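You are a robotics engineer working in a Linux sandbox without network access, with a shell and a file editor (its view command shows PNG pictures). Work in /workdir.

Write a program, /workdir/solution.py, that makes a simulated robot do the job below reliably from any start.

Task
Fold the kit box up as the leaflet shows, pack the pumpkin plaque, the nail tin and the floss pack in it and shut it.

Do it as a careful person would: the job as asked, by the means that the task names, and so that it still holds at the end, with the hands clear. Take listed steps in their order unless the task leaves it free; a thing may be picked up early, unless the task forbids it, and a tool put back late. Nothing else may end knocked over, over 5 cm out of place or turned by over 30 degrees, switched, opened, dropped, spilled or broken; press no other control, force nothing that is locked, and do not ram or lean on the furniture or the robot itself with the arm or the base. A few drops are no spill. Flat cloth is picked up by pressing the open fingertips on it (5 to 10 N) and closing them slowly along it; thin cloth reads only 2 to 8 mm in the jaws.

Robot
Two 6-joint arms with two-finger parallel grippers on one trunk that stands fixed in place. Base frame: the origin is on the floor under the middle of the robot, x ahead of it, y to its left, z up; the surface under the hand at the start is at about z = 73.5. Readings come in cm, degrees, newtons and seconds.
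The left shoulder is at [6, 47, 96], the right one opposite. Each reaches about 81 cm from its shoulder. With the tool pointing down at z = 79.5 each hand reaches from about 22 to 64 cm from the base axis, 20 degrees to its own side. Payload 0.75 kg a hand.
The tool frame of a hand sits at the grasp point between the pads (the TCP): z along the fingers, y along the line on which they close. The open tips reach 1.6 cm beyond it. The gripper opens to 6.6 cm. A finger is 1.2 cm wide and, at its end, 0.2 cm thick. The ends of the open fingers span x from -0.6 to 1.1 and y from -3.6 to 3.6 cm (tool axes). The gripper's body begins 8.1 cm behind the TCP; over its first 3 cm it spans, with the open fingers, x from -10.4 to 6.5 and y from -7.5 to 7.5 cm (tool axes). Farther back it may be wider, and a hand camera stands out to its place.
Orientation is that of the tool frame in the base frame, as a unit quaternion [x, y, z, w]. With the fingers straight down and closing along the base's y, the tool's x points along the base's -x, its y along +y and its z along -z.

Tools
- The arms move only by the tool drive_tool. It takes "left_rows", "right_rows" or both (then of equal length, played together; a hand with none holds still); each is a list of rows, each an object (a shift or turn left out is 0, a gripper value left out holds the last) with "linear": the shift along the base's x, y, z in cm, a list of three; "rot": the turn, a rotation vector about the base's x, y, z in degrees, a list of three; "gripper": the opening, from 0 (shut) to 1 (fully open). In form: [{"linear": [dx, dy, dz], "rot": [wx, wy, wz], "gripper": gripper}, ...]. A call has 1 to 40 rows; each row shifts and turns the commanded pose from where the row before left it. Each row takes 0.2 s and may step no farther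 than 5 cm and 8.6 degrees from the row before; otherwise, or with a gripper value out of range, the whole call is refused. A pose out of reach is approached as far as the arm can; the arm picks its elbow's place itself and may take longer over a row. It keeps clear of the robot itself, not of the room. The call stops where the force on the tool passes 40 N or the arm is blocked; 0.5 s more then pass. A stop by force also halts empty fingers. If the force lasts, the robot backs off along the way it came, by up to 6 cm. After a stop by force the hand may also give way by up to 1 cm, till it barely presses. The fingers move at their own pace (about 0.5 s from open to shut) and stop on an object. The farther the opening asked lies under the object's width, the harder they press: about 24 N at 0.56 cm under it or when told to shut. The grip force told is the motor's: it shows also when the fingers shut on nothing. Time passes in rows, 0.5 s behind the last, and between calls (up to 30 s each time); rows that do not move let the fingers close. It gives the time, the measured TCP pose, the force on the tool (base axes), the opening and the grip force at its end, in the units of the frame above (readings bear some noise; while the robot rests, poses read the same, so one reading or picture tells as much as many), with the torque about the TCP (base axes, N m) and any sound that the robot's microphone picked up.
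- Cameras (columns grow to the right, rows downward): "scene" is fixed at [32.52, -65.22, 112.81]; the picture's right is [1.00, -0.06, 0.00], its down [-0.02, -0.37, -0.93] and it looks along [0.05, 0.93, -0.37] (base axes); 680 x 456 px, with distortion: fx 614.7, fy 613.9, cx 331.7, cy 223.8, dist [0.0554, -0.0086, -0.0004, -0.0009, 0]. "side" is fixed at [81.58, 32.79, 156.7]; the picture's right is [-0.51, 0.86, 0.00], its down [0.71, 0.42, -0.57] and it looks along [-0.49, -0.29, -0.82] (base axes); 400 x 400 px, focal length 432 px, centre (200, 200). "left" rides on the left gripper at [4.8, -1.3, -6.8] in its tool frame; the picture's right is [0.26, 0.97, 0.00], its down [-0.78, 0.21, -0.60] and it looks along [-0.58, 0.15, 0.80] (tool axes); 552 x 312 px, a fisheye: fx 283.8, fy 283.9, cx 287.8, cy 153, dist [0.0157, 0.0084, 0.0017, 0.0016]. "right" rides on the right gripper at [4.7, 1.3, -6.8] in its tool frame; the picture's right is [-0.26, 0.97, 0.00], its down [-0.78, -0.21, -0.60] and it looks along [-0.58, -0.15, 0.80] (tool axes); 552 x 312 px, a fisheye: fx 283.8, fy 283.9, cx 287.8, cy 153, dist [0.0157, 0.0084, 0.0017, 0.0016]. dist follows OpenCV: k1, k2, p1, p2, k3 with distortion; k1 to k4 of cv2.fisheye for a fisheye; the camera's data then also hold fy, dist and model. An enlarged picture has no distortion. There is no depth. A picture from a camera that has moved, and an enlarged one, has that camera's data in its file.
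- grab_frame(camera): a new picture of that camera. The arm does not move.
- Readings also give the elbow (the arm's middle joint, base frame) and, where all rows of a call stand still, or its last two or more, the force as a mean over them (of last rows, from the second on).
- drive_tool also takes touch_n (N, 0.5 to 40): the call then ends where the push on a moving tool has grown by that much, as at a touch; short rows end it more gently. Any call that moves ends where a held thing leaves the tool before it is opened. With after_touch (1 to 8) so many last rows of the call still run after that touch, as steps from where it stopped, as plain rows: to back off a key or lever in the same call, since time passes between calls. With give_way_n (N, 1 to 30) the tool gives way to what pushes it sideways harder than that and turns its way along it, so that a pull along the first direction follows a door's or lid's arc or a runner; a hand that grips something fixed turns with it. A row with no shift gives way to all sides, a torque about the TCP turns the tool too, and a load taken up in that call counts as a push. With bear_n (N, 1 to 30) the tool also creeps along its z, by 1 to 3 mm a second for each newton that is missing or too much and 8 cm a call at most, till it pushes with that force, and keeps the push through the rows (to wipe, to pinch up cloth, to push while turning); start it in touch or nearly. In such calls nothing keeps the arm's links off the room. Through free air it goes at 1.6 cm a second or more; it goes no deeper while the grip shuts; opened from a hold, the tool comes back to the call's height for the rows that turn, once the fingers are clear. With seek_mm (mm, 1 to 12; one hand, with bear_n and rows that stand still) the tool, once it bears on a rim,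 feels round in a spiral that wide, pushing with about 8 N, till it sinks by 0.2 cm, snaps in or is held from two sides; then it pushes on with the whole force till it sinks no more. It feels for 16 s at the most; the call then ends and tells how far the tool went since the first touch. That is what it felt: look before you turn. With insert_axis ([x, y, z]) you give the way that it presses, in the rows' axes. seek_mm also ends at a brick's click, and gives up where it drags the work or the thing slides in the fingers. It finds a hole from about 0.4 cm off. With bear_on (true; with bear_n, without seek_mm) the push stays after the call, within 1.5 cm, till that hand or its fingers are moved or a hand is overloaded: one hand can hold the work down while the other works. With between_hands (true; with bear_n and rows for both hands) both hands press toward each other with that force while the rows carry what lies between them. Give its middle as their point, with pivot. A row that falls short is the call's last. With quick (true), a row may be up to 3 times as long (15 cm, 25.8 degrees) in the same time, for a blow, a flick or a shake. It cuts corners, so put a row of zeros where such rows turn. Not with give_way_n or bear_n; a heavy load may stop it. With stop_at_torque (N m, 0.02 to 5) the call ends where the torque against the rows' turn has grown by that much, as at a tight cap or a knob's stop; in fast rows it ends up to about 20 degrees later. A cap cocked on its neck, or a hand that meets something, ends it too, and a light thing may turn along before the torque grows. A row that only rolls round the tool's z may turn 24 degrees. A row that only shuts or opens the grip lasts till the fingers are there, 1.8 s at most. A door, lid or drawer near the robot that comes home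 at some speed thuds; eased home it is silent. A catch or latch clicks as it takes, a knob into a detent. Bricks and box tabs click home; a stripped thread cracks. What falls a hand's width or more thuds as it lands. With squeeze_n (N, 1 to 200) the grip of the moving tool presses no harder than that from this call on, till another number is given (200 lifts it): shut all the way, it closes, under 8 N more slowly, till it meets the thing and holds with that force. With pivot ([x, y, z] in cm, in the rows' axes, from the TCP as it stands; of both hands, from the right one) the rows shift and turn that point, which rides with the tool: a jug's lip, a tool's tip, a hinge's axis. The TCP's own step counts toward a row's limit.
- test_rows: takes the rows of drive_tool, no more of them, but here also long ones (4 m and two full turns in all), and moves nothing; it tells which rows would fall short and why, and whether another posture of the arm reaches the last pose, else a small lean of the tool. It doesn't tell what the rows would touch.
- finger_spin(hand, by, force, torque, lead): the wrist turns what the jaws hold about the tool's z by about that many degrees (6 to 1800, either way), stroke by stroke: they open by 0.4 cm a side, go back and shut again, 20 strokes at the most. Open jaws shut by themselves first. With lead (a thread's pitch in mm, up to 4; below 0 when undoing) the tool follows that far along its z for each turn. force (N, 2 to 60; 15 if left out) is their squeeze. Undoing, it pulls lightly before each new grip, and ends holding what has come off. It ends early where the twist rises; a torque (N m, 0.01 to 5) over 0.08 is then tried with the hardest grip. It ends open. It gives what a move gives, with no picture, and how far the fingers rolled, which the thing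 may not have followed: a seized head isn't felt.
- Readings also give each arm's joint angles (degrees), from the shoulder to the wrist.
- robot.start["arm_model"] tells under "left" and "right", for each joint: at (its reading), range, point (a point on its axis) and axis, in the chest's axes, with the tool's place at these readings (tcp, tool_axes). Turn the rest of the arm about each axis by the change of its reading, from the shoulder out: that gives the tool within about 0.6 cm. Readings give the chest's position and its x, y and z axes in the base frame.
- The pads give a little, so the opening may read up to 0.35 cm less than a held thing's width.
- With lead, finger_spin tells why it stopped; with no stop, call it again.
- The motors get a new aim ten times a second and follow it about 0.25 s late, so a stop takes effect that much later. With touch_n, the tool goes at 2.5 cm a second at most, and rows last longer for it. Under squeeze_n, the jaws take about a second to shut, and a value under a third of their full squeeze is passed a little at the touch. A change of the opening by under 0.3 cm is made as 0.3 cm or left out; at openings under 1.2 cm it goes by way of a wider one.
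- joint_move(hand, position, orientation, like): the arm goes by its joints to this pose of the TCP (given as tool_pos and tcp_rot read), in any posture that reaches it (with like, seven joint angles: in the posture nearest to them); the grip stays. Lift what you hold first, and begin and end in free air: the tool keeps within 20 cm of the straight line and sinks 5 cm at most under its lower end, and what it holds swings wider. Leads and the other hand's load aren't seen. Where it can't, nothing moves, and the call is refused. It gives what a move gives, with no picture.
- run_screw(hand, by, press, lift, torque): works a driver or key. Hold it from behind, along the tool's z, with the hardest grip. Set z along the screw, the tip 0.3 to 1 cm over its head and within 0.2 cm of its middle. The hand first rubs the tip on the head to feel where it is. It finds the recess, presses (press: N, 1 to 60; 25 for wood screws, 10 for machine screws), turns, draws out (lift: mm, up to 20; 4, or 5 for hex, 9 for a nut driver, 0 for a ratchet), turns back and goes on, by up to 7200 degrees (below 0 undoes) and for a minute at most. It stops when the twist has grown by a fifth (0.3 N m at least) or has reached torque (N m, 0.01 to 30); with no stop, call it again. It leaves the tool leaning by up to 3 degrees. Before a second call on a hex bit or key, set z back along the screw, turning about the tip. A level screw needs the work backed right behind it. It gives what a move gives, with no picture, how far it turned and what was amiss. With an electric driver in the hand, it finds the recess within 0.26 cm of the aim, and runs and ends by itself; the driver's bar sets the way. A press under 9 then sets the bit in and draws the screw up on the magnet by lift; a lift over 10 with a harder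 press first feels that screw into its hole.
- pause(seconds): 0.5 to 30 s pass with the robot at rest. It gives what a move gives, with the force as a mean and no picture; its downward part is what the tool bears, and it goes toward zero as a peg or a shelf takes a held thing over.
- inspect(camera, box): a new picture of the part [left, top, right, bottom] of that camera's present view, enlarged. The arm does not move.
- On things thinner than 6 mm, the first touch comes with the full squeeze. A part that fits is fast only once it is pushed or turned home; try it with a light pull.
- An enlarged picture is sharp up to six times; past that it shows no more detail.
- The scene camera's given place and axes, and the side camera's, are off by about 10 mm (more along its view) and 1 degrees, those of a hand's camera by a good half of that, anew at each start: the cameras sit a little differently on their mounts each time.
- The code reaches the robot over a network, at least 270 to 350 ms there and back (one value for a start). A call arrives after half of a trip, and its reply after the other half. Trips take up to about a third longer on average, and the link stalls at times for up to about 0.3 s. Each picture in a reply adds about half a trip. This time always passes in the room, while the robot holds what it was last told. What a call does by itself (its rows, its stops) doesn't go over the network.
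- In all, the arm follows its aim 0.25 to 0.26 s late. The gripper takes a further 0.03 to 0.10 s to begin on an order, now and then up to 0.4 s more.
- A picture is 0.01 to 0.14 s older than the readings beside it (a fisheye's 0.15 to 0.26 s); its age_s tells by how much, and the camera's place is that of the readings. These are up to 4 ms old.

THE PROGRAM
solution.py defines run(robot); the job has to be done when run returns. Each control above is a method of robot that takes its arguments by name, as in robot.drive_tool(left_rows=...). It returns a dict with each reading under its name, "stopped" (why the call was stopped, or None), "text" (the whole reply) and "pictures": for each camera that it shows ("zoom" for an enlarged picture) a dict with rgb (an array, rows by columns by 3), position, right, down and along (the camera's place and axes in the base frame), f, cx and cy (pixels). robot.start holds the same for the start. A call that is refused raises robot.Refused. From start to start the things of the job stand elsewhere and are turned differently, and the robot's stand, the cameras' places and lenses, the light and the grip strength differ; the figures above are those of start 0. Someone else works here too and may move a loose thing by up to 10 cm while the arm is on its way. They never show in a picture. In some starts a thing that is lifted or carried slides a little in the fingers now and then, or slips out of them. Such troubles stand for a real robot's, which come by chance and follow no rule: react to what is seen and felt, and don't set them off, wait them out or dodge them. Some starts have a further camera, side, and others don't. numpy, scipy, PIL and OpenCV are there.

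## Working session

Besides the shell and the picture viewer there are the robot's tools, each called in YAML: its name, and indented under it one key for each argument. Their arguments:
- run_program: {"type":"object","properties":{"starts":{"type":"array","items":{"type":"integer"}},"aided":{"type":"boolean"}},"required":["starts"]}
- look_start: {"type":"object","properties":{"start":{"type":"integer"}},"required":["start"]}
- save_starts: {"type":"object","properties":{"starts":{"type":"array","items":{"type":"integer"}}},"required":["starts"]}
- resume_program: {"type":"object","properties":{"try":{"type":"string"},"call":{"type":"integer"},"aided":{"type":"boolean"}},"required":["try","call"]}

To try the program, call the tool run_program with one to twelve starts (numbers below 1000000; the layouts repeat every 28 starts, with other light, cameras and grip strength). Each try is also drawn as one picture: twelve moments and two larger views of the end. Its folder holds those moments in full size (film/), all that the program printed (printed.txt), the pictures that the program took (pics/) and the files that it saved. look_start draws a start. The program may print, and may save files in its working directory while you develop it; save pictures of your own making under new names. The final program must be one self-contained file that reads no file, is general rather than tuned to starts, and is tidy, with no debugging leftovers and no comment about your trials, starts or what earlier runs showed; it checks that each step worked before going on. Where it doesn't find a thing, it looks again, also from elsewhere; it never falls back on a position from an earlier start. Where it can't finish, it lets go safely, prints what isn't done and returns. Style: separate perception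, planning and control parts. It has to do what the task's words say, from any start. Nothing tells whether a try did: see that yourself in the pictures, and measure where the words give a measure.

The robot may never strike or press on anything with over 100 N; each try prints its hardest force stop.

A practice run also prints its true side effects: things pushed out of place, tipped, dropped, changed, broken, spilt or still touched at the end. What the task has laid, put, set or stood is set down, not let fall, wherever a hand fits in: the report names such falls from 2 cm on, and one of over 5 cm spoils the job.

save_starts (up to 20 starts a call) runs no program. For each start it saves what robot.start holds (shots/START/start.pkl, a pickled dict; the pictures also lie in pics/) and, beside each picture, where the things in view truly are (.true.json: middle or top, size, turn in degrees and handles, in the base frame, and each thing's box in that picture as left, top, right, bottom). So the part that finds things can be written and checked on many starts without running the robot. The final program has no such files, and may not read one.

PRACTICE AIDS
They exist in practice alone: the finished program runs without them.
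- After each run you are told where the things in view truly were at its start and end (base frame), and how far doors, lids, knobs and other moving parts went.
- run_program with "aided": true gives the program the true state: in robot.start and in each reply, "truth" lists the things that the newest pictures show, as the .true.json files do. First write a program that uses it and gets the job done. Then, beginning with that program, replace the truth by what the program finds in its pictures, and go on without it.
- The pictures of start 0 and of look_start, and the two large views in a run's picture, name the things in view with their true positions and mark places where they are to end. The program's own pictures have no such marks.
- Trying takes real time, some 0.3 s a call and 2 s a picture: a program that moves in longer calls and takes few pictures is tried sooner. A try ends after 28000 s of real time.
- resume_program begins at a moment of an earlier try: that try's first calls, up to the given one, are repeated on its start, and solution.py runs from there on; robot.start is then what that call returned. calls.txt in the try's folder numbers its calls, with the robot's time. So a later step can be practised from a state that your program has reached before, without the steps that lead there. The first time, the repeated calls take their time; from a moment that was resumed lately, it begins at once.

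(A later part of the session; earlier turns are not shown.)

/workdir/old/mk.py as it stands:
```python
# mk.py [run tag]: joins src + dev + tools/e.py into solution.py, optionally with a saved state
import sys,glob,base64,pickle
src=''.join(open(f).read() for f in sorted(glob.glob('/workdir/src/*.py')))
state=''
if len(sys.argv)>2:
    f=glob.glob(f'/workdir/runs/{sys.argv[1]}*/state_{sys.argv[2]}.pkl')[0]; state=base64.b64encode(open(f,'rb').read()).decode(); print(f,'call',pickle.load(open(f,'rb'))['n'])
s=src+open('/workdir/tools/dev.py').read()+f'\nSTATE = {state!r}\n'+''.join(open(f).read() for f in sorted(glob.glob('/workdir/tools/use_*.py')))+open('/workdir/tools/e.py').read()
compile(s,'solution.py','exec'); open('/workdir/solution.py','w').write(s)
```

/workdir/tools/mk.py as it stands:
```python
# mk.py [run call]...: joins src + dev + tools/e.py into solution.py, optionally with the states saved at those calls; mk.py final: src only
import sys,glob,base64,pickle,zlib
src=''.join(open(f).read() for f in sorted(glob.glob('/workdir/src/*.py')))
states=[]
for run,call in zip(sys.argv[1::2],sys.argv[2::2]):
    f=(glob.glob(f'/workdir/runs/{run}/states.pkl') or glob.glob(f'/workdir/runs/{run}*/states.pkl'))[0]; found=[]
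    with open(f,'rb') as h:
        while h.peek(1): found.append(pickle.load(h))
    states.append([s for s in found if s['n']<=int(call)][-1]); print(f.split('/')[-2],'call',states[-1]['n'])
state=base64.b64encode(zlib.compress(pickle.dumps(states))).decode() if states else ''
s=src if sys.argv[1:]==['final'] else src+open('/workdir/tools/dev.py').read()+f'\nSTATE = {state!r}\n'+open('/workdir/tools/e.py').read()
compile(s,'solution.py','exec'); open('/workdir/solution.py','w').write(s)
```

View /workdir/pics/m.png

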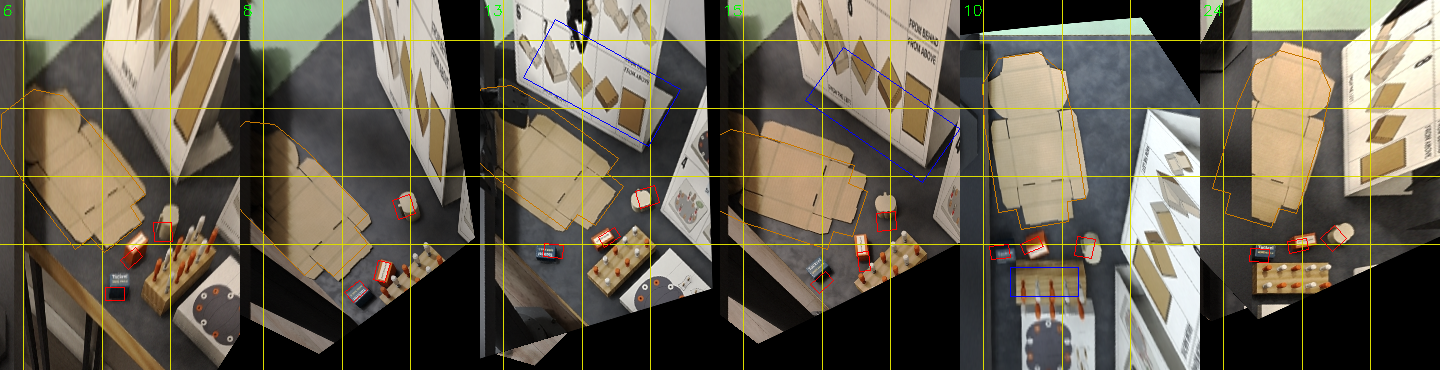

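```bash
cd /workdir && python3 tools/mk.py && wc -l src/*.py
```

```text
    92 src/a_geom.py
   108 src/b_model.py
    93 src/b_robot.py
   127 src/c_view.py
   167 src/d_fit.py
    64 src/d_h_room.py
    58 src/d_items.py
    88 src/e_calib.py
   175 src/f_strokes.py
   174 src/f_strokes2.py
   183 src/g_plan.py
   150 src/h_ctrl.py
   193 src/i_crew.py
   122 src/j_look.py
   222 src/k_job.py
  2016 total
```

```bash
cd /workdir && cat src/k_job.py
```

```text
class Job:
    """The steps of the job. Each looks at what it has achieved, and is tried again until its aim is met."""

    def __init__(self, robot):
        link = Link(robot)
        self.arms = {side: Arm(link, side) for side in SIGN}
        self.planner = Planner(self.arms)
        self.crew = Crew(link, self.arms, self.planner)
        self.lookout = Lookout(self.crew)
        self.locked, self.packed, self.shut = False, [], False

    @property
    def angles(self):
        return self.lookout.angles

    def attempt(self, action, *arguments):
        """Gives the action's result, or None once the hands are clear again if it went wrong."""
        self.lookout.fresh.clear()
        try:
            return action(*arguments)
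        except Trouble:
            self.crew.withdraw()

    def observe(self, ranges, side='left'):
        try:
            self.lookout.observe(ranges, side)
        except Trouble:
            self.crew.withdraw()
            self.lookout.observe(ranges, side)

    def around(self, hinges, below, above):
        return {name: (max(self.angles[name] - below, -10), self.angles[name] + above) for name in hinges}

    def check(self, hinge):
        """Look at a folded hinge again, unless nothing has touched the box since the last look at it."""
        if self.angles[hinge] > 20 and hinge not in self.lookout.fresh:
            self.observe({**self.around(self.loose_side(hinge), 26, 10), **self.around([hinge], 48, 12)})

    def loose_side(self, hinge):
        return [PANELS[hinge].parent] if hinge in EARS and not self.locked else []

    def make_room(self, needs, later=(), wishes=(), berth=0, enough=0.7):
        """Move the box to where the hands can do what is needed, and its hinges can take the later states.

        If it has to be moved, the wishes are met too as far as they can be. It keeps so wide a berth of the items.
        """
        for _ in range(3):
            demands = Demands(needs, [{**self.angles, **state} for state in later], berth)
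            fitness = self.planner.fitness(self.lookout.box, demands)
            if fitness > enough:
                return
            stroke, goal, better = self.planner.moving(self.lookout.box, self.angles, demands, Demands(wishes or needs))
            if better < fitness + 0.4 or self.planner.margins('left', [stroke], np.eye(4)) < -0.3:
                return
            self.attempt(self.crew.perform, stroke, np.eye(4))
            self.lookout.box = goal
            self.observe({})

    def choose(self, side, strokes):
        return self.planner.best(side, strokes, self.lookout.box)

    def sight_box(self, ranges):
        """The box's pose as each hand sees it."""
        self.observe({}, 'right')
        right = self.lookout.box
        self.observe(ranges)
        return {'left': self.lookout.box, 'right': right}

    def strokes_for(self, hinge, **angles):
        return [folding_stroke(hinge, {**self.angles, **angles}, flip) for flip in FLIPS]

    def coming_strokes(self, hinge):
        kin = next((group for group in (SIDES, EARS) if hinge in group), [hinge])
        return [('left', self.strokes_for(name, **{name: angle}))
                for name in kin for angle in (0, 45, 70) if angle > self.angles[name] - 22]

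    def bend(self, hinge, wanted, least, tries=8):
        """Fold a hinge stroke by stroke till it stays at the wanted angle, or gains no more beyond the least one."""
        self.check(hinge)
        for _ in range(tries):
            before = self.angles[hinge]
            if before >= wanted:
                return
            self.make_room([('left', self.strokes_for(hinge))], wishes=self.coming_strokes(hinge))
            stroke = self.choose('left', self.strokes_for(hinge))
            self.attempt(self.crew.perform, stroke, self.lookout.box)
            ranges = self.around(self.loose_side(hinge), 26, 10)
            ranges[hinge] = (max(before - 16, -10), max(before, stroke.outcome) + 22)
            self.angles[hinge] = stroke.outcome
            self.observe(ranges)
            if least <= self.angles[hinge] < before + 2:
                return
        if self.angles[hinge] < least:
            raise Trouble(f'the {hinge} does not stay folded')

    def front_needs(self):
        creased = {**self.angles, 'front': 32, 'inner': 45} if self.angles['front'] < 22 else self.angles
        needs = [('left', [pinning()]), ('left', [pushing_inner_wall()]),
                 ('right', [raising_front(creased, flip) for flip in FLIPS])]
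        return needs + [('right', [creasing_front(self.angles, flip) for flip in FLIPS])] * (creased is not self.angles)

    def work_front(self, action):
        needs = self.front_needs()
        self.make_room(needs, enough=1.0)
        boxes = self.sight_box({})
        return self.attempt(action, self.choose(*needs[-1]), boxes)

    def lock_front(self):
        for _ in range(3):
            if self.angles['front'] < 22:
                self.work_front(self.crew.crease_front)
                self.angles.update(front=32, inner=45)
                self.observe({'front': (0, 56), 'inner': (10, 66)})
        if self.work_front(self.crew.lock_front):
            self.angles.update(front=90, top=90, inner=90, **dict.fromkeys(SIDES + FRONT_EARS, 90))
            self.observe(self.around(['front'], 60, 4))
            self.locked = self.angles['front'] > 82
        if self.locked:
            self.angles['front'] = 90
        else:
            self.angles.update(front=50, top=15, inner=55)
            self.observe({'front': (20, 94), 'inner': (20, 120), 'top': (0, 60)})

    def fold_tray(self):
        for side in sorted(SIDES, key=lambda side: -self.planner.margins('left', self.strokes_for(side), self.lookout.box).max()):
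            self.bend(side, 80, 70)
        self.bend('inner', 24, 16)
        for _ in range(4):
            for ear in EARS:
                side = PANELS[ear].parent
                self.bend(side, 66 if has_folded_ear(side, self.angles) else 78, 50, 3)
                self.bend(ear, 55, 50)
            for ear in FRONT_EARS:
                self.bend(ear, 86, 78)
            for side in SIDES:
                self.bend(side, 80, 60, 3)
            self.lock_front()
            if self.locked:
                return
        raise Trouble('the front wall does not lock')

    def fold_lid(self):
        for ear in BACK_EARS * (not self.packed):
            self.bend(ear, 86, 80)
        for wanted, least in ((30, 30), (89, 85)):
            for wing in WINGS:
                self.bend(wing, wanted, least)
        self.bend('flap', 52, 44)

    def pack(self, item):
        for _ in range(10):
            pose = inv(self.lookout.box) @ self.planner.items[item]
            if room_inside(item, pose) > 0 and norm((pose - item.slot)[:2, 3]) < 0.9:
                self.packed.append(item)
                del self.planner.items[item]
                return
            if room_inside(item, pose) < -2:
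                self.make_room([('left', setting_down(item))], wishes=[('left', setting_down(other)) for other in ITEMS], berth=8)
            self.attempt(self.haul, item)
        raise Trouble(f'the {item.name} does not get into the box')

    def haul(self, item):
        haul = self.planner.haul(item, self.lookout.box)
        if room_inside(item, inv(self.lookout.box) @ haul.goal) > -2:
            slot = inv(self.lookout.box) @ haul.goal
            self.observe({}, haul.side)
            haul = haul._replace(goal=self.lookout.box @ slot)
        if self.lookout.confirm(item, haul):
            source = self.planner.items[item]
            likely = (haul.goal, source) if self.attempt(self.crew.carry, haul, source) else (source, haul.goal)
            self.planner.items[item] = self.lookout.search(item, *likely)

    def shut_lid(self):
        for _ in range(4):
            back, lid = self.angles['back'], self.angles['lid']
            needs = [('left', [lowering_lid(max(back, 44), lid, flip) for flip in FLIPS]),
                     ('right', [guiding_flap(self.angles['flap'], flip) for flip in FLIPS])]
            if back < 30:
                needs.append(('left', [lifting_lid(wing, self.angles, flip) for wing in WINGS for flip in FLIPS]))
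                self.make_room(needs, [{'back': angle} for angle in (12, 25, 45, 90)], enough=1.0)
            boxes = self.sight_box({})
            lowering, guiding, *lifting = [self.choose(*need) for need in needs]
            self.attempt(self.crew.shut_lid, lifting[0] if lifting else None, lowering, guiding, boxes)
            self.angles.update(back=90, lid=90)
            self.observe({'back': (0, 94), 'lid': (0, 98)})
            self.shut = abs(self.angles['back'] + self.angles['lid'] - 180) < 7
            if self.shut:
                return
        raise Trouble('the lid does not stay shut')

    def set_up(self):
        for arm in self.arms.values():
            arm.resync()
        self.lookout.set_up()

    def work(self):
        if not self.locked:
            self.fold_tray()
        self.fold_lid()
        for item in ITEMS:
            if item not in self.packed:
                self.pack(item)
        self.fold_lid()
        self.shut_lid()

    def left_undone(self):
        return (['folding the box'] * (not self.locked) + [f'packing the {item.name}' for item in ITEMS
                                                           if item not in self.packed] + ['shutting it'] * (not self.shut))


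def run(robot):
    job = Job(robot)
    try:
        job.set_up()
        job.work()
    except Trouble as trouble:
        job.crew.withdraw()
        print(f'Stopped: {trouble}. Not done: {", ".join(job.left_undone())}.')
    for side in SIGN:
        job.attempt(job.crew.park, side)
```

```bash
cd /workdir && cat src/i_crew.py src/j_look.py
```

```text
# ---------------------------------------------------------------- strokes carried out
def land(arm, stroke):
    arm.move(*stroke.entry, rest=1, squeeze=200)
    arm.trim()
    first = stroke.work[0]
    arm.bear(first._replace(push=0 * Z), first._replace(push=first.push / 2), speed=0.6)


def catch_edge(arm, crease, lean, press):
    """Rock the hand till its outer finger just touches the table, and take the flat card's edge with it."""
    def rock(by, tries, opening, force, done, rest=0):
        for n in range(1, tries + 1):
            arm.bear(crease.step(lean + n * by, opening, None, force), rest=rest)
            if done(arm.torque_about(crease.step(0, arm.opening()).at) @ crease.frame[:3, 1]):
                break
        return lean + n * by

    lean = rock(-0.6, 10, OPEN, 0.7 * press, lambda load: load > 0.4, rest=1) + 0.5
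    lean = rock(0.3, 4, OPEN, press, lambda load: load < 0.2)
    arm.bear(crease.step(lean, 6.3, 5.2, press), rest=5, squeeze=4)
    lean = rock(-0.4, 6, 6.3, press, lambda load: load > 0.5) + 2.5
    arm.bear(crease.step(lean, 6.3, None, press), spin=1)
    arm.bear(crease.step(lean, 6.3, None, press), rest=3, squeeze=12)


def roll_up(arm, stroke):
    crease, press = stroke.tool, norm(stroke.work[0].push)
    if stroke.kind == 'scoop':
        catch_edge(arm, crease, -1.2, press)
    else:
        arm.bear(stroke.work[0])
        arm.bear(crease.step(0, 6.0, 5.2, press), rest=4, squeeze=12)
    for lean in (5, 14, 24, 35, 46) if stroke.kind == 'scoop' else (14, 30, 46):
        arm.bear(crease.step(lean, arm.opening(), arm.opening() - 0.7, press), spin=2.5)
    arm.move(*crease.unwinding(46, arm.opening()))


def press_through(arm, stroke):
    pace = {'speed': 1.0, 'spin': 4.0} if stroke.kind == 'slide' else {}
    arm.bear(stroke.work[0])
    for n in range(1, len(stroke.work), 7):
        arm.bear(*stroke.work[n:n + 7], rest=1, **pace)
    arm.move(*stroke.back)


def lead(arm, stroke):
    arm.trim()
    arm.move(*stroke.entry, rest=1, speed=1.5)
    arm.move(stroke.work[0], rest=4, squeeze=15)
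    if arm.opening() > 1:
        raise Trouble('the card was not grasped by its faces')
    arm.move(*stroke.work, rest=1, speed=1.5, spin=4.5)
    arm.move(*stroke.back)


class Crew:
    """Both arms. floor is the height over which a hand is clear of the box."""

    def __init__(self, link, arms, planner):
        self.link, self.arms, self.planner = link, arms, planner
        self.floor, self.parked = TABLE + 7.5, set()

    def travel(self, side, pose, opening=OPEN, beside=False, **options):
        """Take a hand to a pose; the other one gets out of the way first unless it is to work beside it."""
        if not beside:
            self.park(*set(SIGN) - {side})
        self.parked.discard(side)
        self.arms[side].follow(self.planner.route(side, pose, self.floor), opening, **options)

    def park(self, side):
        if side not in self.parked:
            self.travel(side, frame(downward(), (27, -42 * SIGN[side], TABLE + TALLEST + 2)), beside=True)
            self.parked.add(side)

    def enter(self, side, stroke, base, beside=False):
        self.travel(side, base @ stroke.entry[0].pose, stroke.opening, beside)
        self.arms[side].base = base
        return self.arms[side]

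    def withdraw(self):
        """After a mishap: let go, back out along the fingers and find the arms' bearings again."""
        for side in set(SIGN) - self.parked:
            arm = self.arms[side]
            arm.base = np.eye(4)
            for way in (-arm.pose()[:3, 2], Z, Z):
                try:
                    arm.restart(arm.told_pose())
                    arm.move(Step(shifted(arm.aim(), 0.2 * way), OPEN if arm.opening() > 0.15 else None), rest=3)
                    arm.move(Step(shifted(arm.aim(), np.clip(self.floor - lowest_point(arm.aim()), 1, 9) * way)), rest=1)
                    arm.resync()
                    break
                except Trouble:
                    continue

    def perform(self, stroke, base):
        """A stroke of the left hand alone."""
        arm = self.enter('left', stroke, base)
        if stroke.kind == 'lead':
            return lead(arm, stroke)
        land(arm, stroke)
        (press_through if stroke.tool is None else roll_up)(arm, stroke)

    def begin_front(self, stroke, boxes):
        """The left hand pins the box while the right one does this stroke's work."""
        pin = pinning()
        left = self.enter('left', pin, boxes['left'])
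        land(left, pin)
        left.bear(*pin.work)
        right = self.enter('right', stroke, boxes['right'], beside=True)
        right.move(*stroke.entry, rest=1, squeeze=200)
        right.trim()
        right.move(*stroke.work, speed=0.8, rest=1)
        return left, right

    def crease_front(self, creasing, boxes):
        left, right = self.begin_front(creasing, boxes)
        right.move(*creasing.back)
        left.move(*pinning().back, *pinning().entry[:1])

    def lock_front(self, raising, boxes):
        """Gives whether the tabs were heard to click."""
        clicks, pushing = self.link.clicks, pushing_inner_wall()
        left, right = self.begin_front(raising, boxes)
        left.move(*pinning().back, *pushing.entry, rest=1)
        left.trim()
        holds = [(5.8, 18)] * 3 + [(5.7, 18), (5.6, 18), (5.5, 20), (5.4, 25), (5.35, 28), (5.3, 28)]
        for step, hold in zip(pushing.work, holds):
            left.move(step, speed=0.6, rest=1)
            if self.link.clicks > clicks or left.lag(step)[1] > 2:
                break
            right.bear(on_ridge(raising.tool, *hold), rest=2)
        left.move(*pushing.back[:2])
        if self.link.clicks > clicks:
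            right.bear(on_ridge(raising.tool, 5.3, 26, 3), rest=2)
        left.move(*pushing.back[2:])
        right.move(*raising.back)
        return self.link.clicks > clicks

    def shut_lid(self, lifting, lowering, guiding, boxes):
        """lifting is None if the lid stands up already."""
        right = self.enter('right', guiding, boxes['right'])
        right.trim()
        right.move(*guiding.work, speed=0.8, rest=1, squeeze=200)
        if lifting:
            lead(self.enter('left', lifting, boxes['left'], beside=True), lifting)
        self.floor = TABLE + 24
        left = self.enter('left', lowering, boxes['left'], beside=True)
        left.move(*lowering.entry, rest=1, squeeze=200)
        left.trim()
        left.move(*lowering.tool.before, speed=1.0, rest=1)
        right.move(*guiding.tool.before[:4], speed=1.0, rest=1)
        right.move(*guiding.tool.before[4:], speed=0.6, rest=1)
        self.link.drive({left: lowering.tool.lowering, right: guiding.tool.lowering})
        right.move(*guiding.tool.after[:3], speed=1.0)
        left.move(*lowering.tool.after, speed=0.6, rest=1)
        right.move(*guiding.tool.after[3:], speed=0.6, rest=2)
        left.move(*lowering.back)
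        right.move(*guiding.back)

    def carry(self, haul, source):
        """Take an item from its pose to the haul's goal; the hand is above it already."""
        arm, width = self.arms[haul.side], haul.grasp.width
        source, goal = source @ haul.grasp.pose, haul.goal @ haul.grasp.pose

        def holds():
            return arm.opening() > width - 1.3

        def lower(pose, opening=None):
            arm.move(Step(shifted(pose, 2.2 * Z), opening), rest=1, speed=1.5)
            arm.trim()
            arm.move(Step(pose), speed=0.5, rest=1, touch_n=14)

        def set_down(pose):
            arm.follow(self.planner.route(haul.side, shifted(pose, 6.3 * Z), TABLE + 6.7), None, carrying=True)
            if not holds():
                raise Trouble('the item slipped out')
            lower(pose)
            arm.move(Step(pose, arm.opening() + 0.9), rest=3)
            arm.move(Step(shifted(pose, ABOVE * Z)), speed=1.5)

        lower(source, min(width + 1.8, OPEN))
        arm.move(Step(source, 0), rest=5, squeeze=10)
        if not holds():
            raise Trouble('the item was not grasped')
        try:
            set_down(goal)
        except Trouble:
            if holds() and lowest_point(arm.pose()) > TABLE + 1.8:
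                set_down(source)
            raise
        return True


# ================================================================ the job
class Lookout:
    """Moves the hands' cameras about, and keeps what is known of the box, the items and the room."""
    STATIONS = {'left': [(30, 12, 0, 22), (30, 34, 0, 22), (42, 24, 0, 0), (42, 4, 0, -8)],
                'right': [(28, -34, 75, 0), (44, -34, 100, 0), (42, -10, 0, 0), (28, -12, 0, 20)]}
    ATTITUDES = {'left': [(0, 20, 0), (60, 20, 80), (0, 35, 90), (0, 15, -90), (-90, 30, 0), (-90, 30, 180),
                          (-170, 20, 170)],
                 'right': [(0, 25, -90), (50, 5, -120), (90, 25, -120), (140, 15, 180), (90, 10, 0), (-30, 35, -120)]}
    HAUNTS = [(28, -14), (42, -16), (54, -6), (52, 10), (36, 2), (28, 14), (42, 26)]

    def __init__(self, crew):
        self.crew, self.arms, self.planner = crew, crew.arms, crew.planner
        self.box, self.angles, self.fresh = lying((35, 15, 0), BOX_LEVEL), dict(FLAT), set()

    def believe(self, box, angles):
        self.box, self.angles = box, angles
        self.crew.floor = TABLE + max(np.vstack(panel_outlines(angles))[:, 2].max(), 5) + 2.5

    def look_from(self, side, pose, margin=5):
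        self.crew.travel(side, pose)
        return self.arms[side].look(margin)

    def survey(self, side):
        """Pictures of the table from above all that stands on it."""
        poses = [frame(downward(yaw, lean), (x, y, TABLE + TALLEST + 2)) for x, y, yaw, lean in self.STATIONS[side]]
        return [self.look_from(side, self.planner.nearest_clear(side, pose), 30) for pose in poses]

    def calibrate(self, side, target):
        """Find the errors of an arm and its camera from pictures of the flat blank; gives these, and its pose."""
        arm, box, sightings, views = self.arms[side], self.box, [], []
        for attitude in self.ATTITUDES[side]:
            pose = self.planner.viewpoint(side, apply(box, target), downward(*attitude), 25 if views else 31)
            views.append(self.look_from(side, self.planner.nearest_clear(side, pose), 30))
            guess, _ = locate_box(views[-1:], box, FLAT, 4, 9)
            fit = fit_rims(views[-1:], guess, FLAT, [1.5] * 3 + [4] * 3, {}, 30 if len(sightings) < 3 else 20)
            if fit.share > 0.7 and fit.count > 70:
                sightings.append(arm.calibration.sighting(views[-1], fit))
                arm.calibration, box, _ = arm.calibration.refined(sightings, box)
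        if len(sightings) < 4:
            raise Trouble(f'the {side} camera saw too little of the blank')
        fingers = copy.copy(views[0])
        fingers.rgb = np.percentile([view.rgb for view in views], 85, axis=0).astype(np.float32)
        arm.calibration, box, _ = arm.calibration.refined(sightings, box, fingers)
        return views, box

    def map_room(self, views, witnesses):
        """Map the obstacles; space counts as free where so many views show it to be."""
        known = [apply(self.box, outline) for outline in panel_outlines(self.angles)]
        known += [apply(pose, face) for item, pose in self.planner.items.items() for face in item.faces]
        heights = [Room.heights_from(view, known) for side in views for view in views[side]]
        self.planner.room = Room(ndimage.grey_opening(np.sort(heights, 0)[witnesses - 1], 6))

    def set_up(self):
        views = {'left': self.survey('left')}
        self.box, _ = locate_box(views['left'], find_blank(views['left']), FLAT, 2, 6)
        self.map_room(views, 1)
        more, self.box = self.calibrate('left', (0, 2, 0))
        views['left'] = [self.arms['left'].calibration.place_camera(view, 8) for view in views['left'] + more]
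        views['right'] = self.survey('right')
        self.map_room(views, 1)
        more, seen = self.calibrate('right', (0, -8, 0))
        right = self.arms['right']
        right.calibration = right.calibration.anchored(self.box @ inv(seen))
        views['right'] = [right.calibration.place_camera(view, 8) for view in views['right'] + more]
        self.map_room(views, 2)
        for item in ITEMS:
            pose = item.find(views['left'] + views['right'], (40, 0, ITEM_TOP), 32)
            self.planner.items[item] = self.search(item, self.box) if pose is None else pose
        self.map_room(views, 2)

    def observe(self, ranges, side='left'):
        """Find the box's pose anew, and the angles of the hinges in ranges, which may stand anywhere in theirs."""
        views, hinges, found = [], list(ranges), False
        frames = panel_frames(self.angles)
        target = np.mean([apply(frames[name], PANELS[name].outline).mean(0) for name in hinges or ['base']], 0) * 0.6
        for attempt in range(4):
            lost = bool(views) and not found
            pose = self.planner.outlook(side, apply(self.box, target), 28 + 6 * lost, self.crew.floor, views,
                                        lambda view: doubt_left(views + [view], self.box, self.angles, hinges))
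            views.append(self.look_from(side, pose))
            fit, lead = track_box(views, self.box, self.angles, ranges, *((15, 45) if lost else (4, 15)))
            found = fit.share > 0.6 and fit.count > 50
            if found:
                self.believe(fit.box, fit.angles)
                self.fresh.update(hinges)
                if lead > 6 and doubt_left(views, self.box, self.angles, hinges) < 4 + 1.5 * len(hinges) or attempt > 1:
                    return
            elif lost:
                ranges = {**{name: (angle - 40, angle + 20) for name, angle in self.angles.items() if angle > 10}, **ranges}
        raise Trouble('the box is not as expected')

    def spot(self, item, near, taken=()):
        """Look for an item near a point, with the nearer hand; gives its pose or None, and the view."""
        side = min(SIGN, key=lambda side: norm(shoulder(side) - near) + 6 * SIGN[side])
        pose = self.planner.outlook(side, near, 26, self.crew.floor, taken, lambda view: 4 * view.camera[2, 2])
        view = self.look_from(side, pose)
        return item.find([view], near, 14), view

    def search(self, item, *likely):
        """Look for an item at its likely poses, then all over the table."""
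        points = [(*pose[:2, 3], ITEM_TOP) for pose in likely]
        haunts = sorted(([x, y, ITEM_TOP] for x, y in self.HAUNTS), key=lambda point: norm(np.subtract(point, points[0])))
        views = []
        for near in np.array(points * 2 + haunts * 2):
            pose, view = self.spot(item, near, views)
            views.append(view)
            if pose is not None and (norm(pose[:3, 3] - near) < 6 or (pose := self.spot(item, pose[:3, 3])[0]) is not None):
                return pose
        raise Trouble(f'the {item.name} was not found')

    def confirm(self, item, haul):
        """Look at an item from above its grasp, and note its pose; gives whether the haul still fits it."""
        before = self.planner.items[item]
        view = self.look_from(haul.side, shifted(before @ haul.grasp.pose, ABOVE * Z))
        pose = item.find([view], before[:3, 3], 3)
        if pose is None:
            self.planner.items[item] = self.search(item, before)
            return False
        self.planner.items[item] = pose = pose @ frame(turn(Z, 180 * (pose[:3, 0] @ before[:3, 0] < 0)))
        return norm(place_of(inv(before) @ pose) / (1.5, 1.5, 15)) < 1
```

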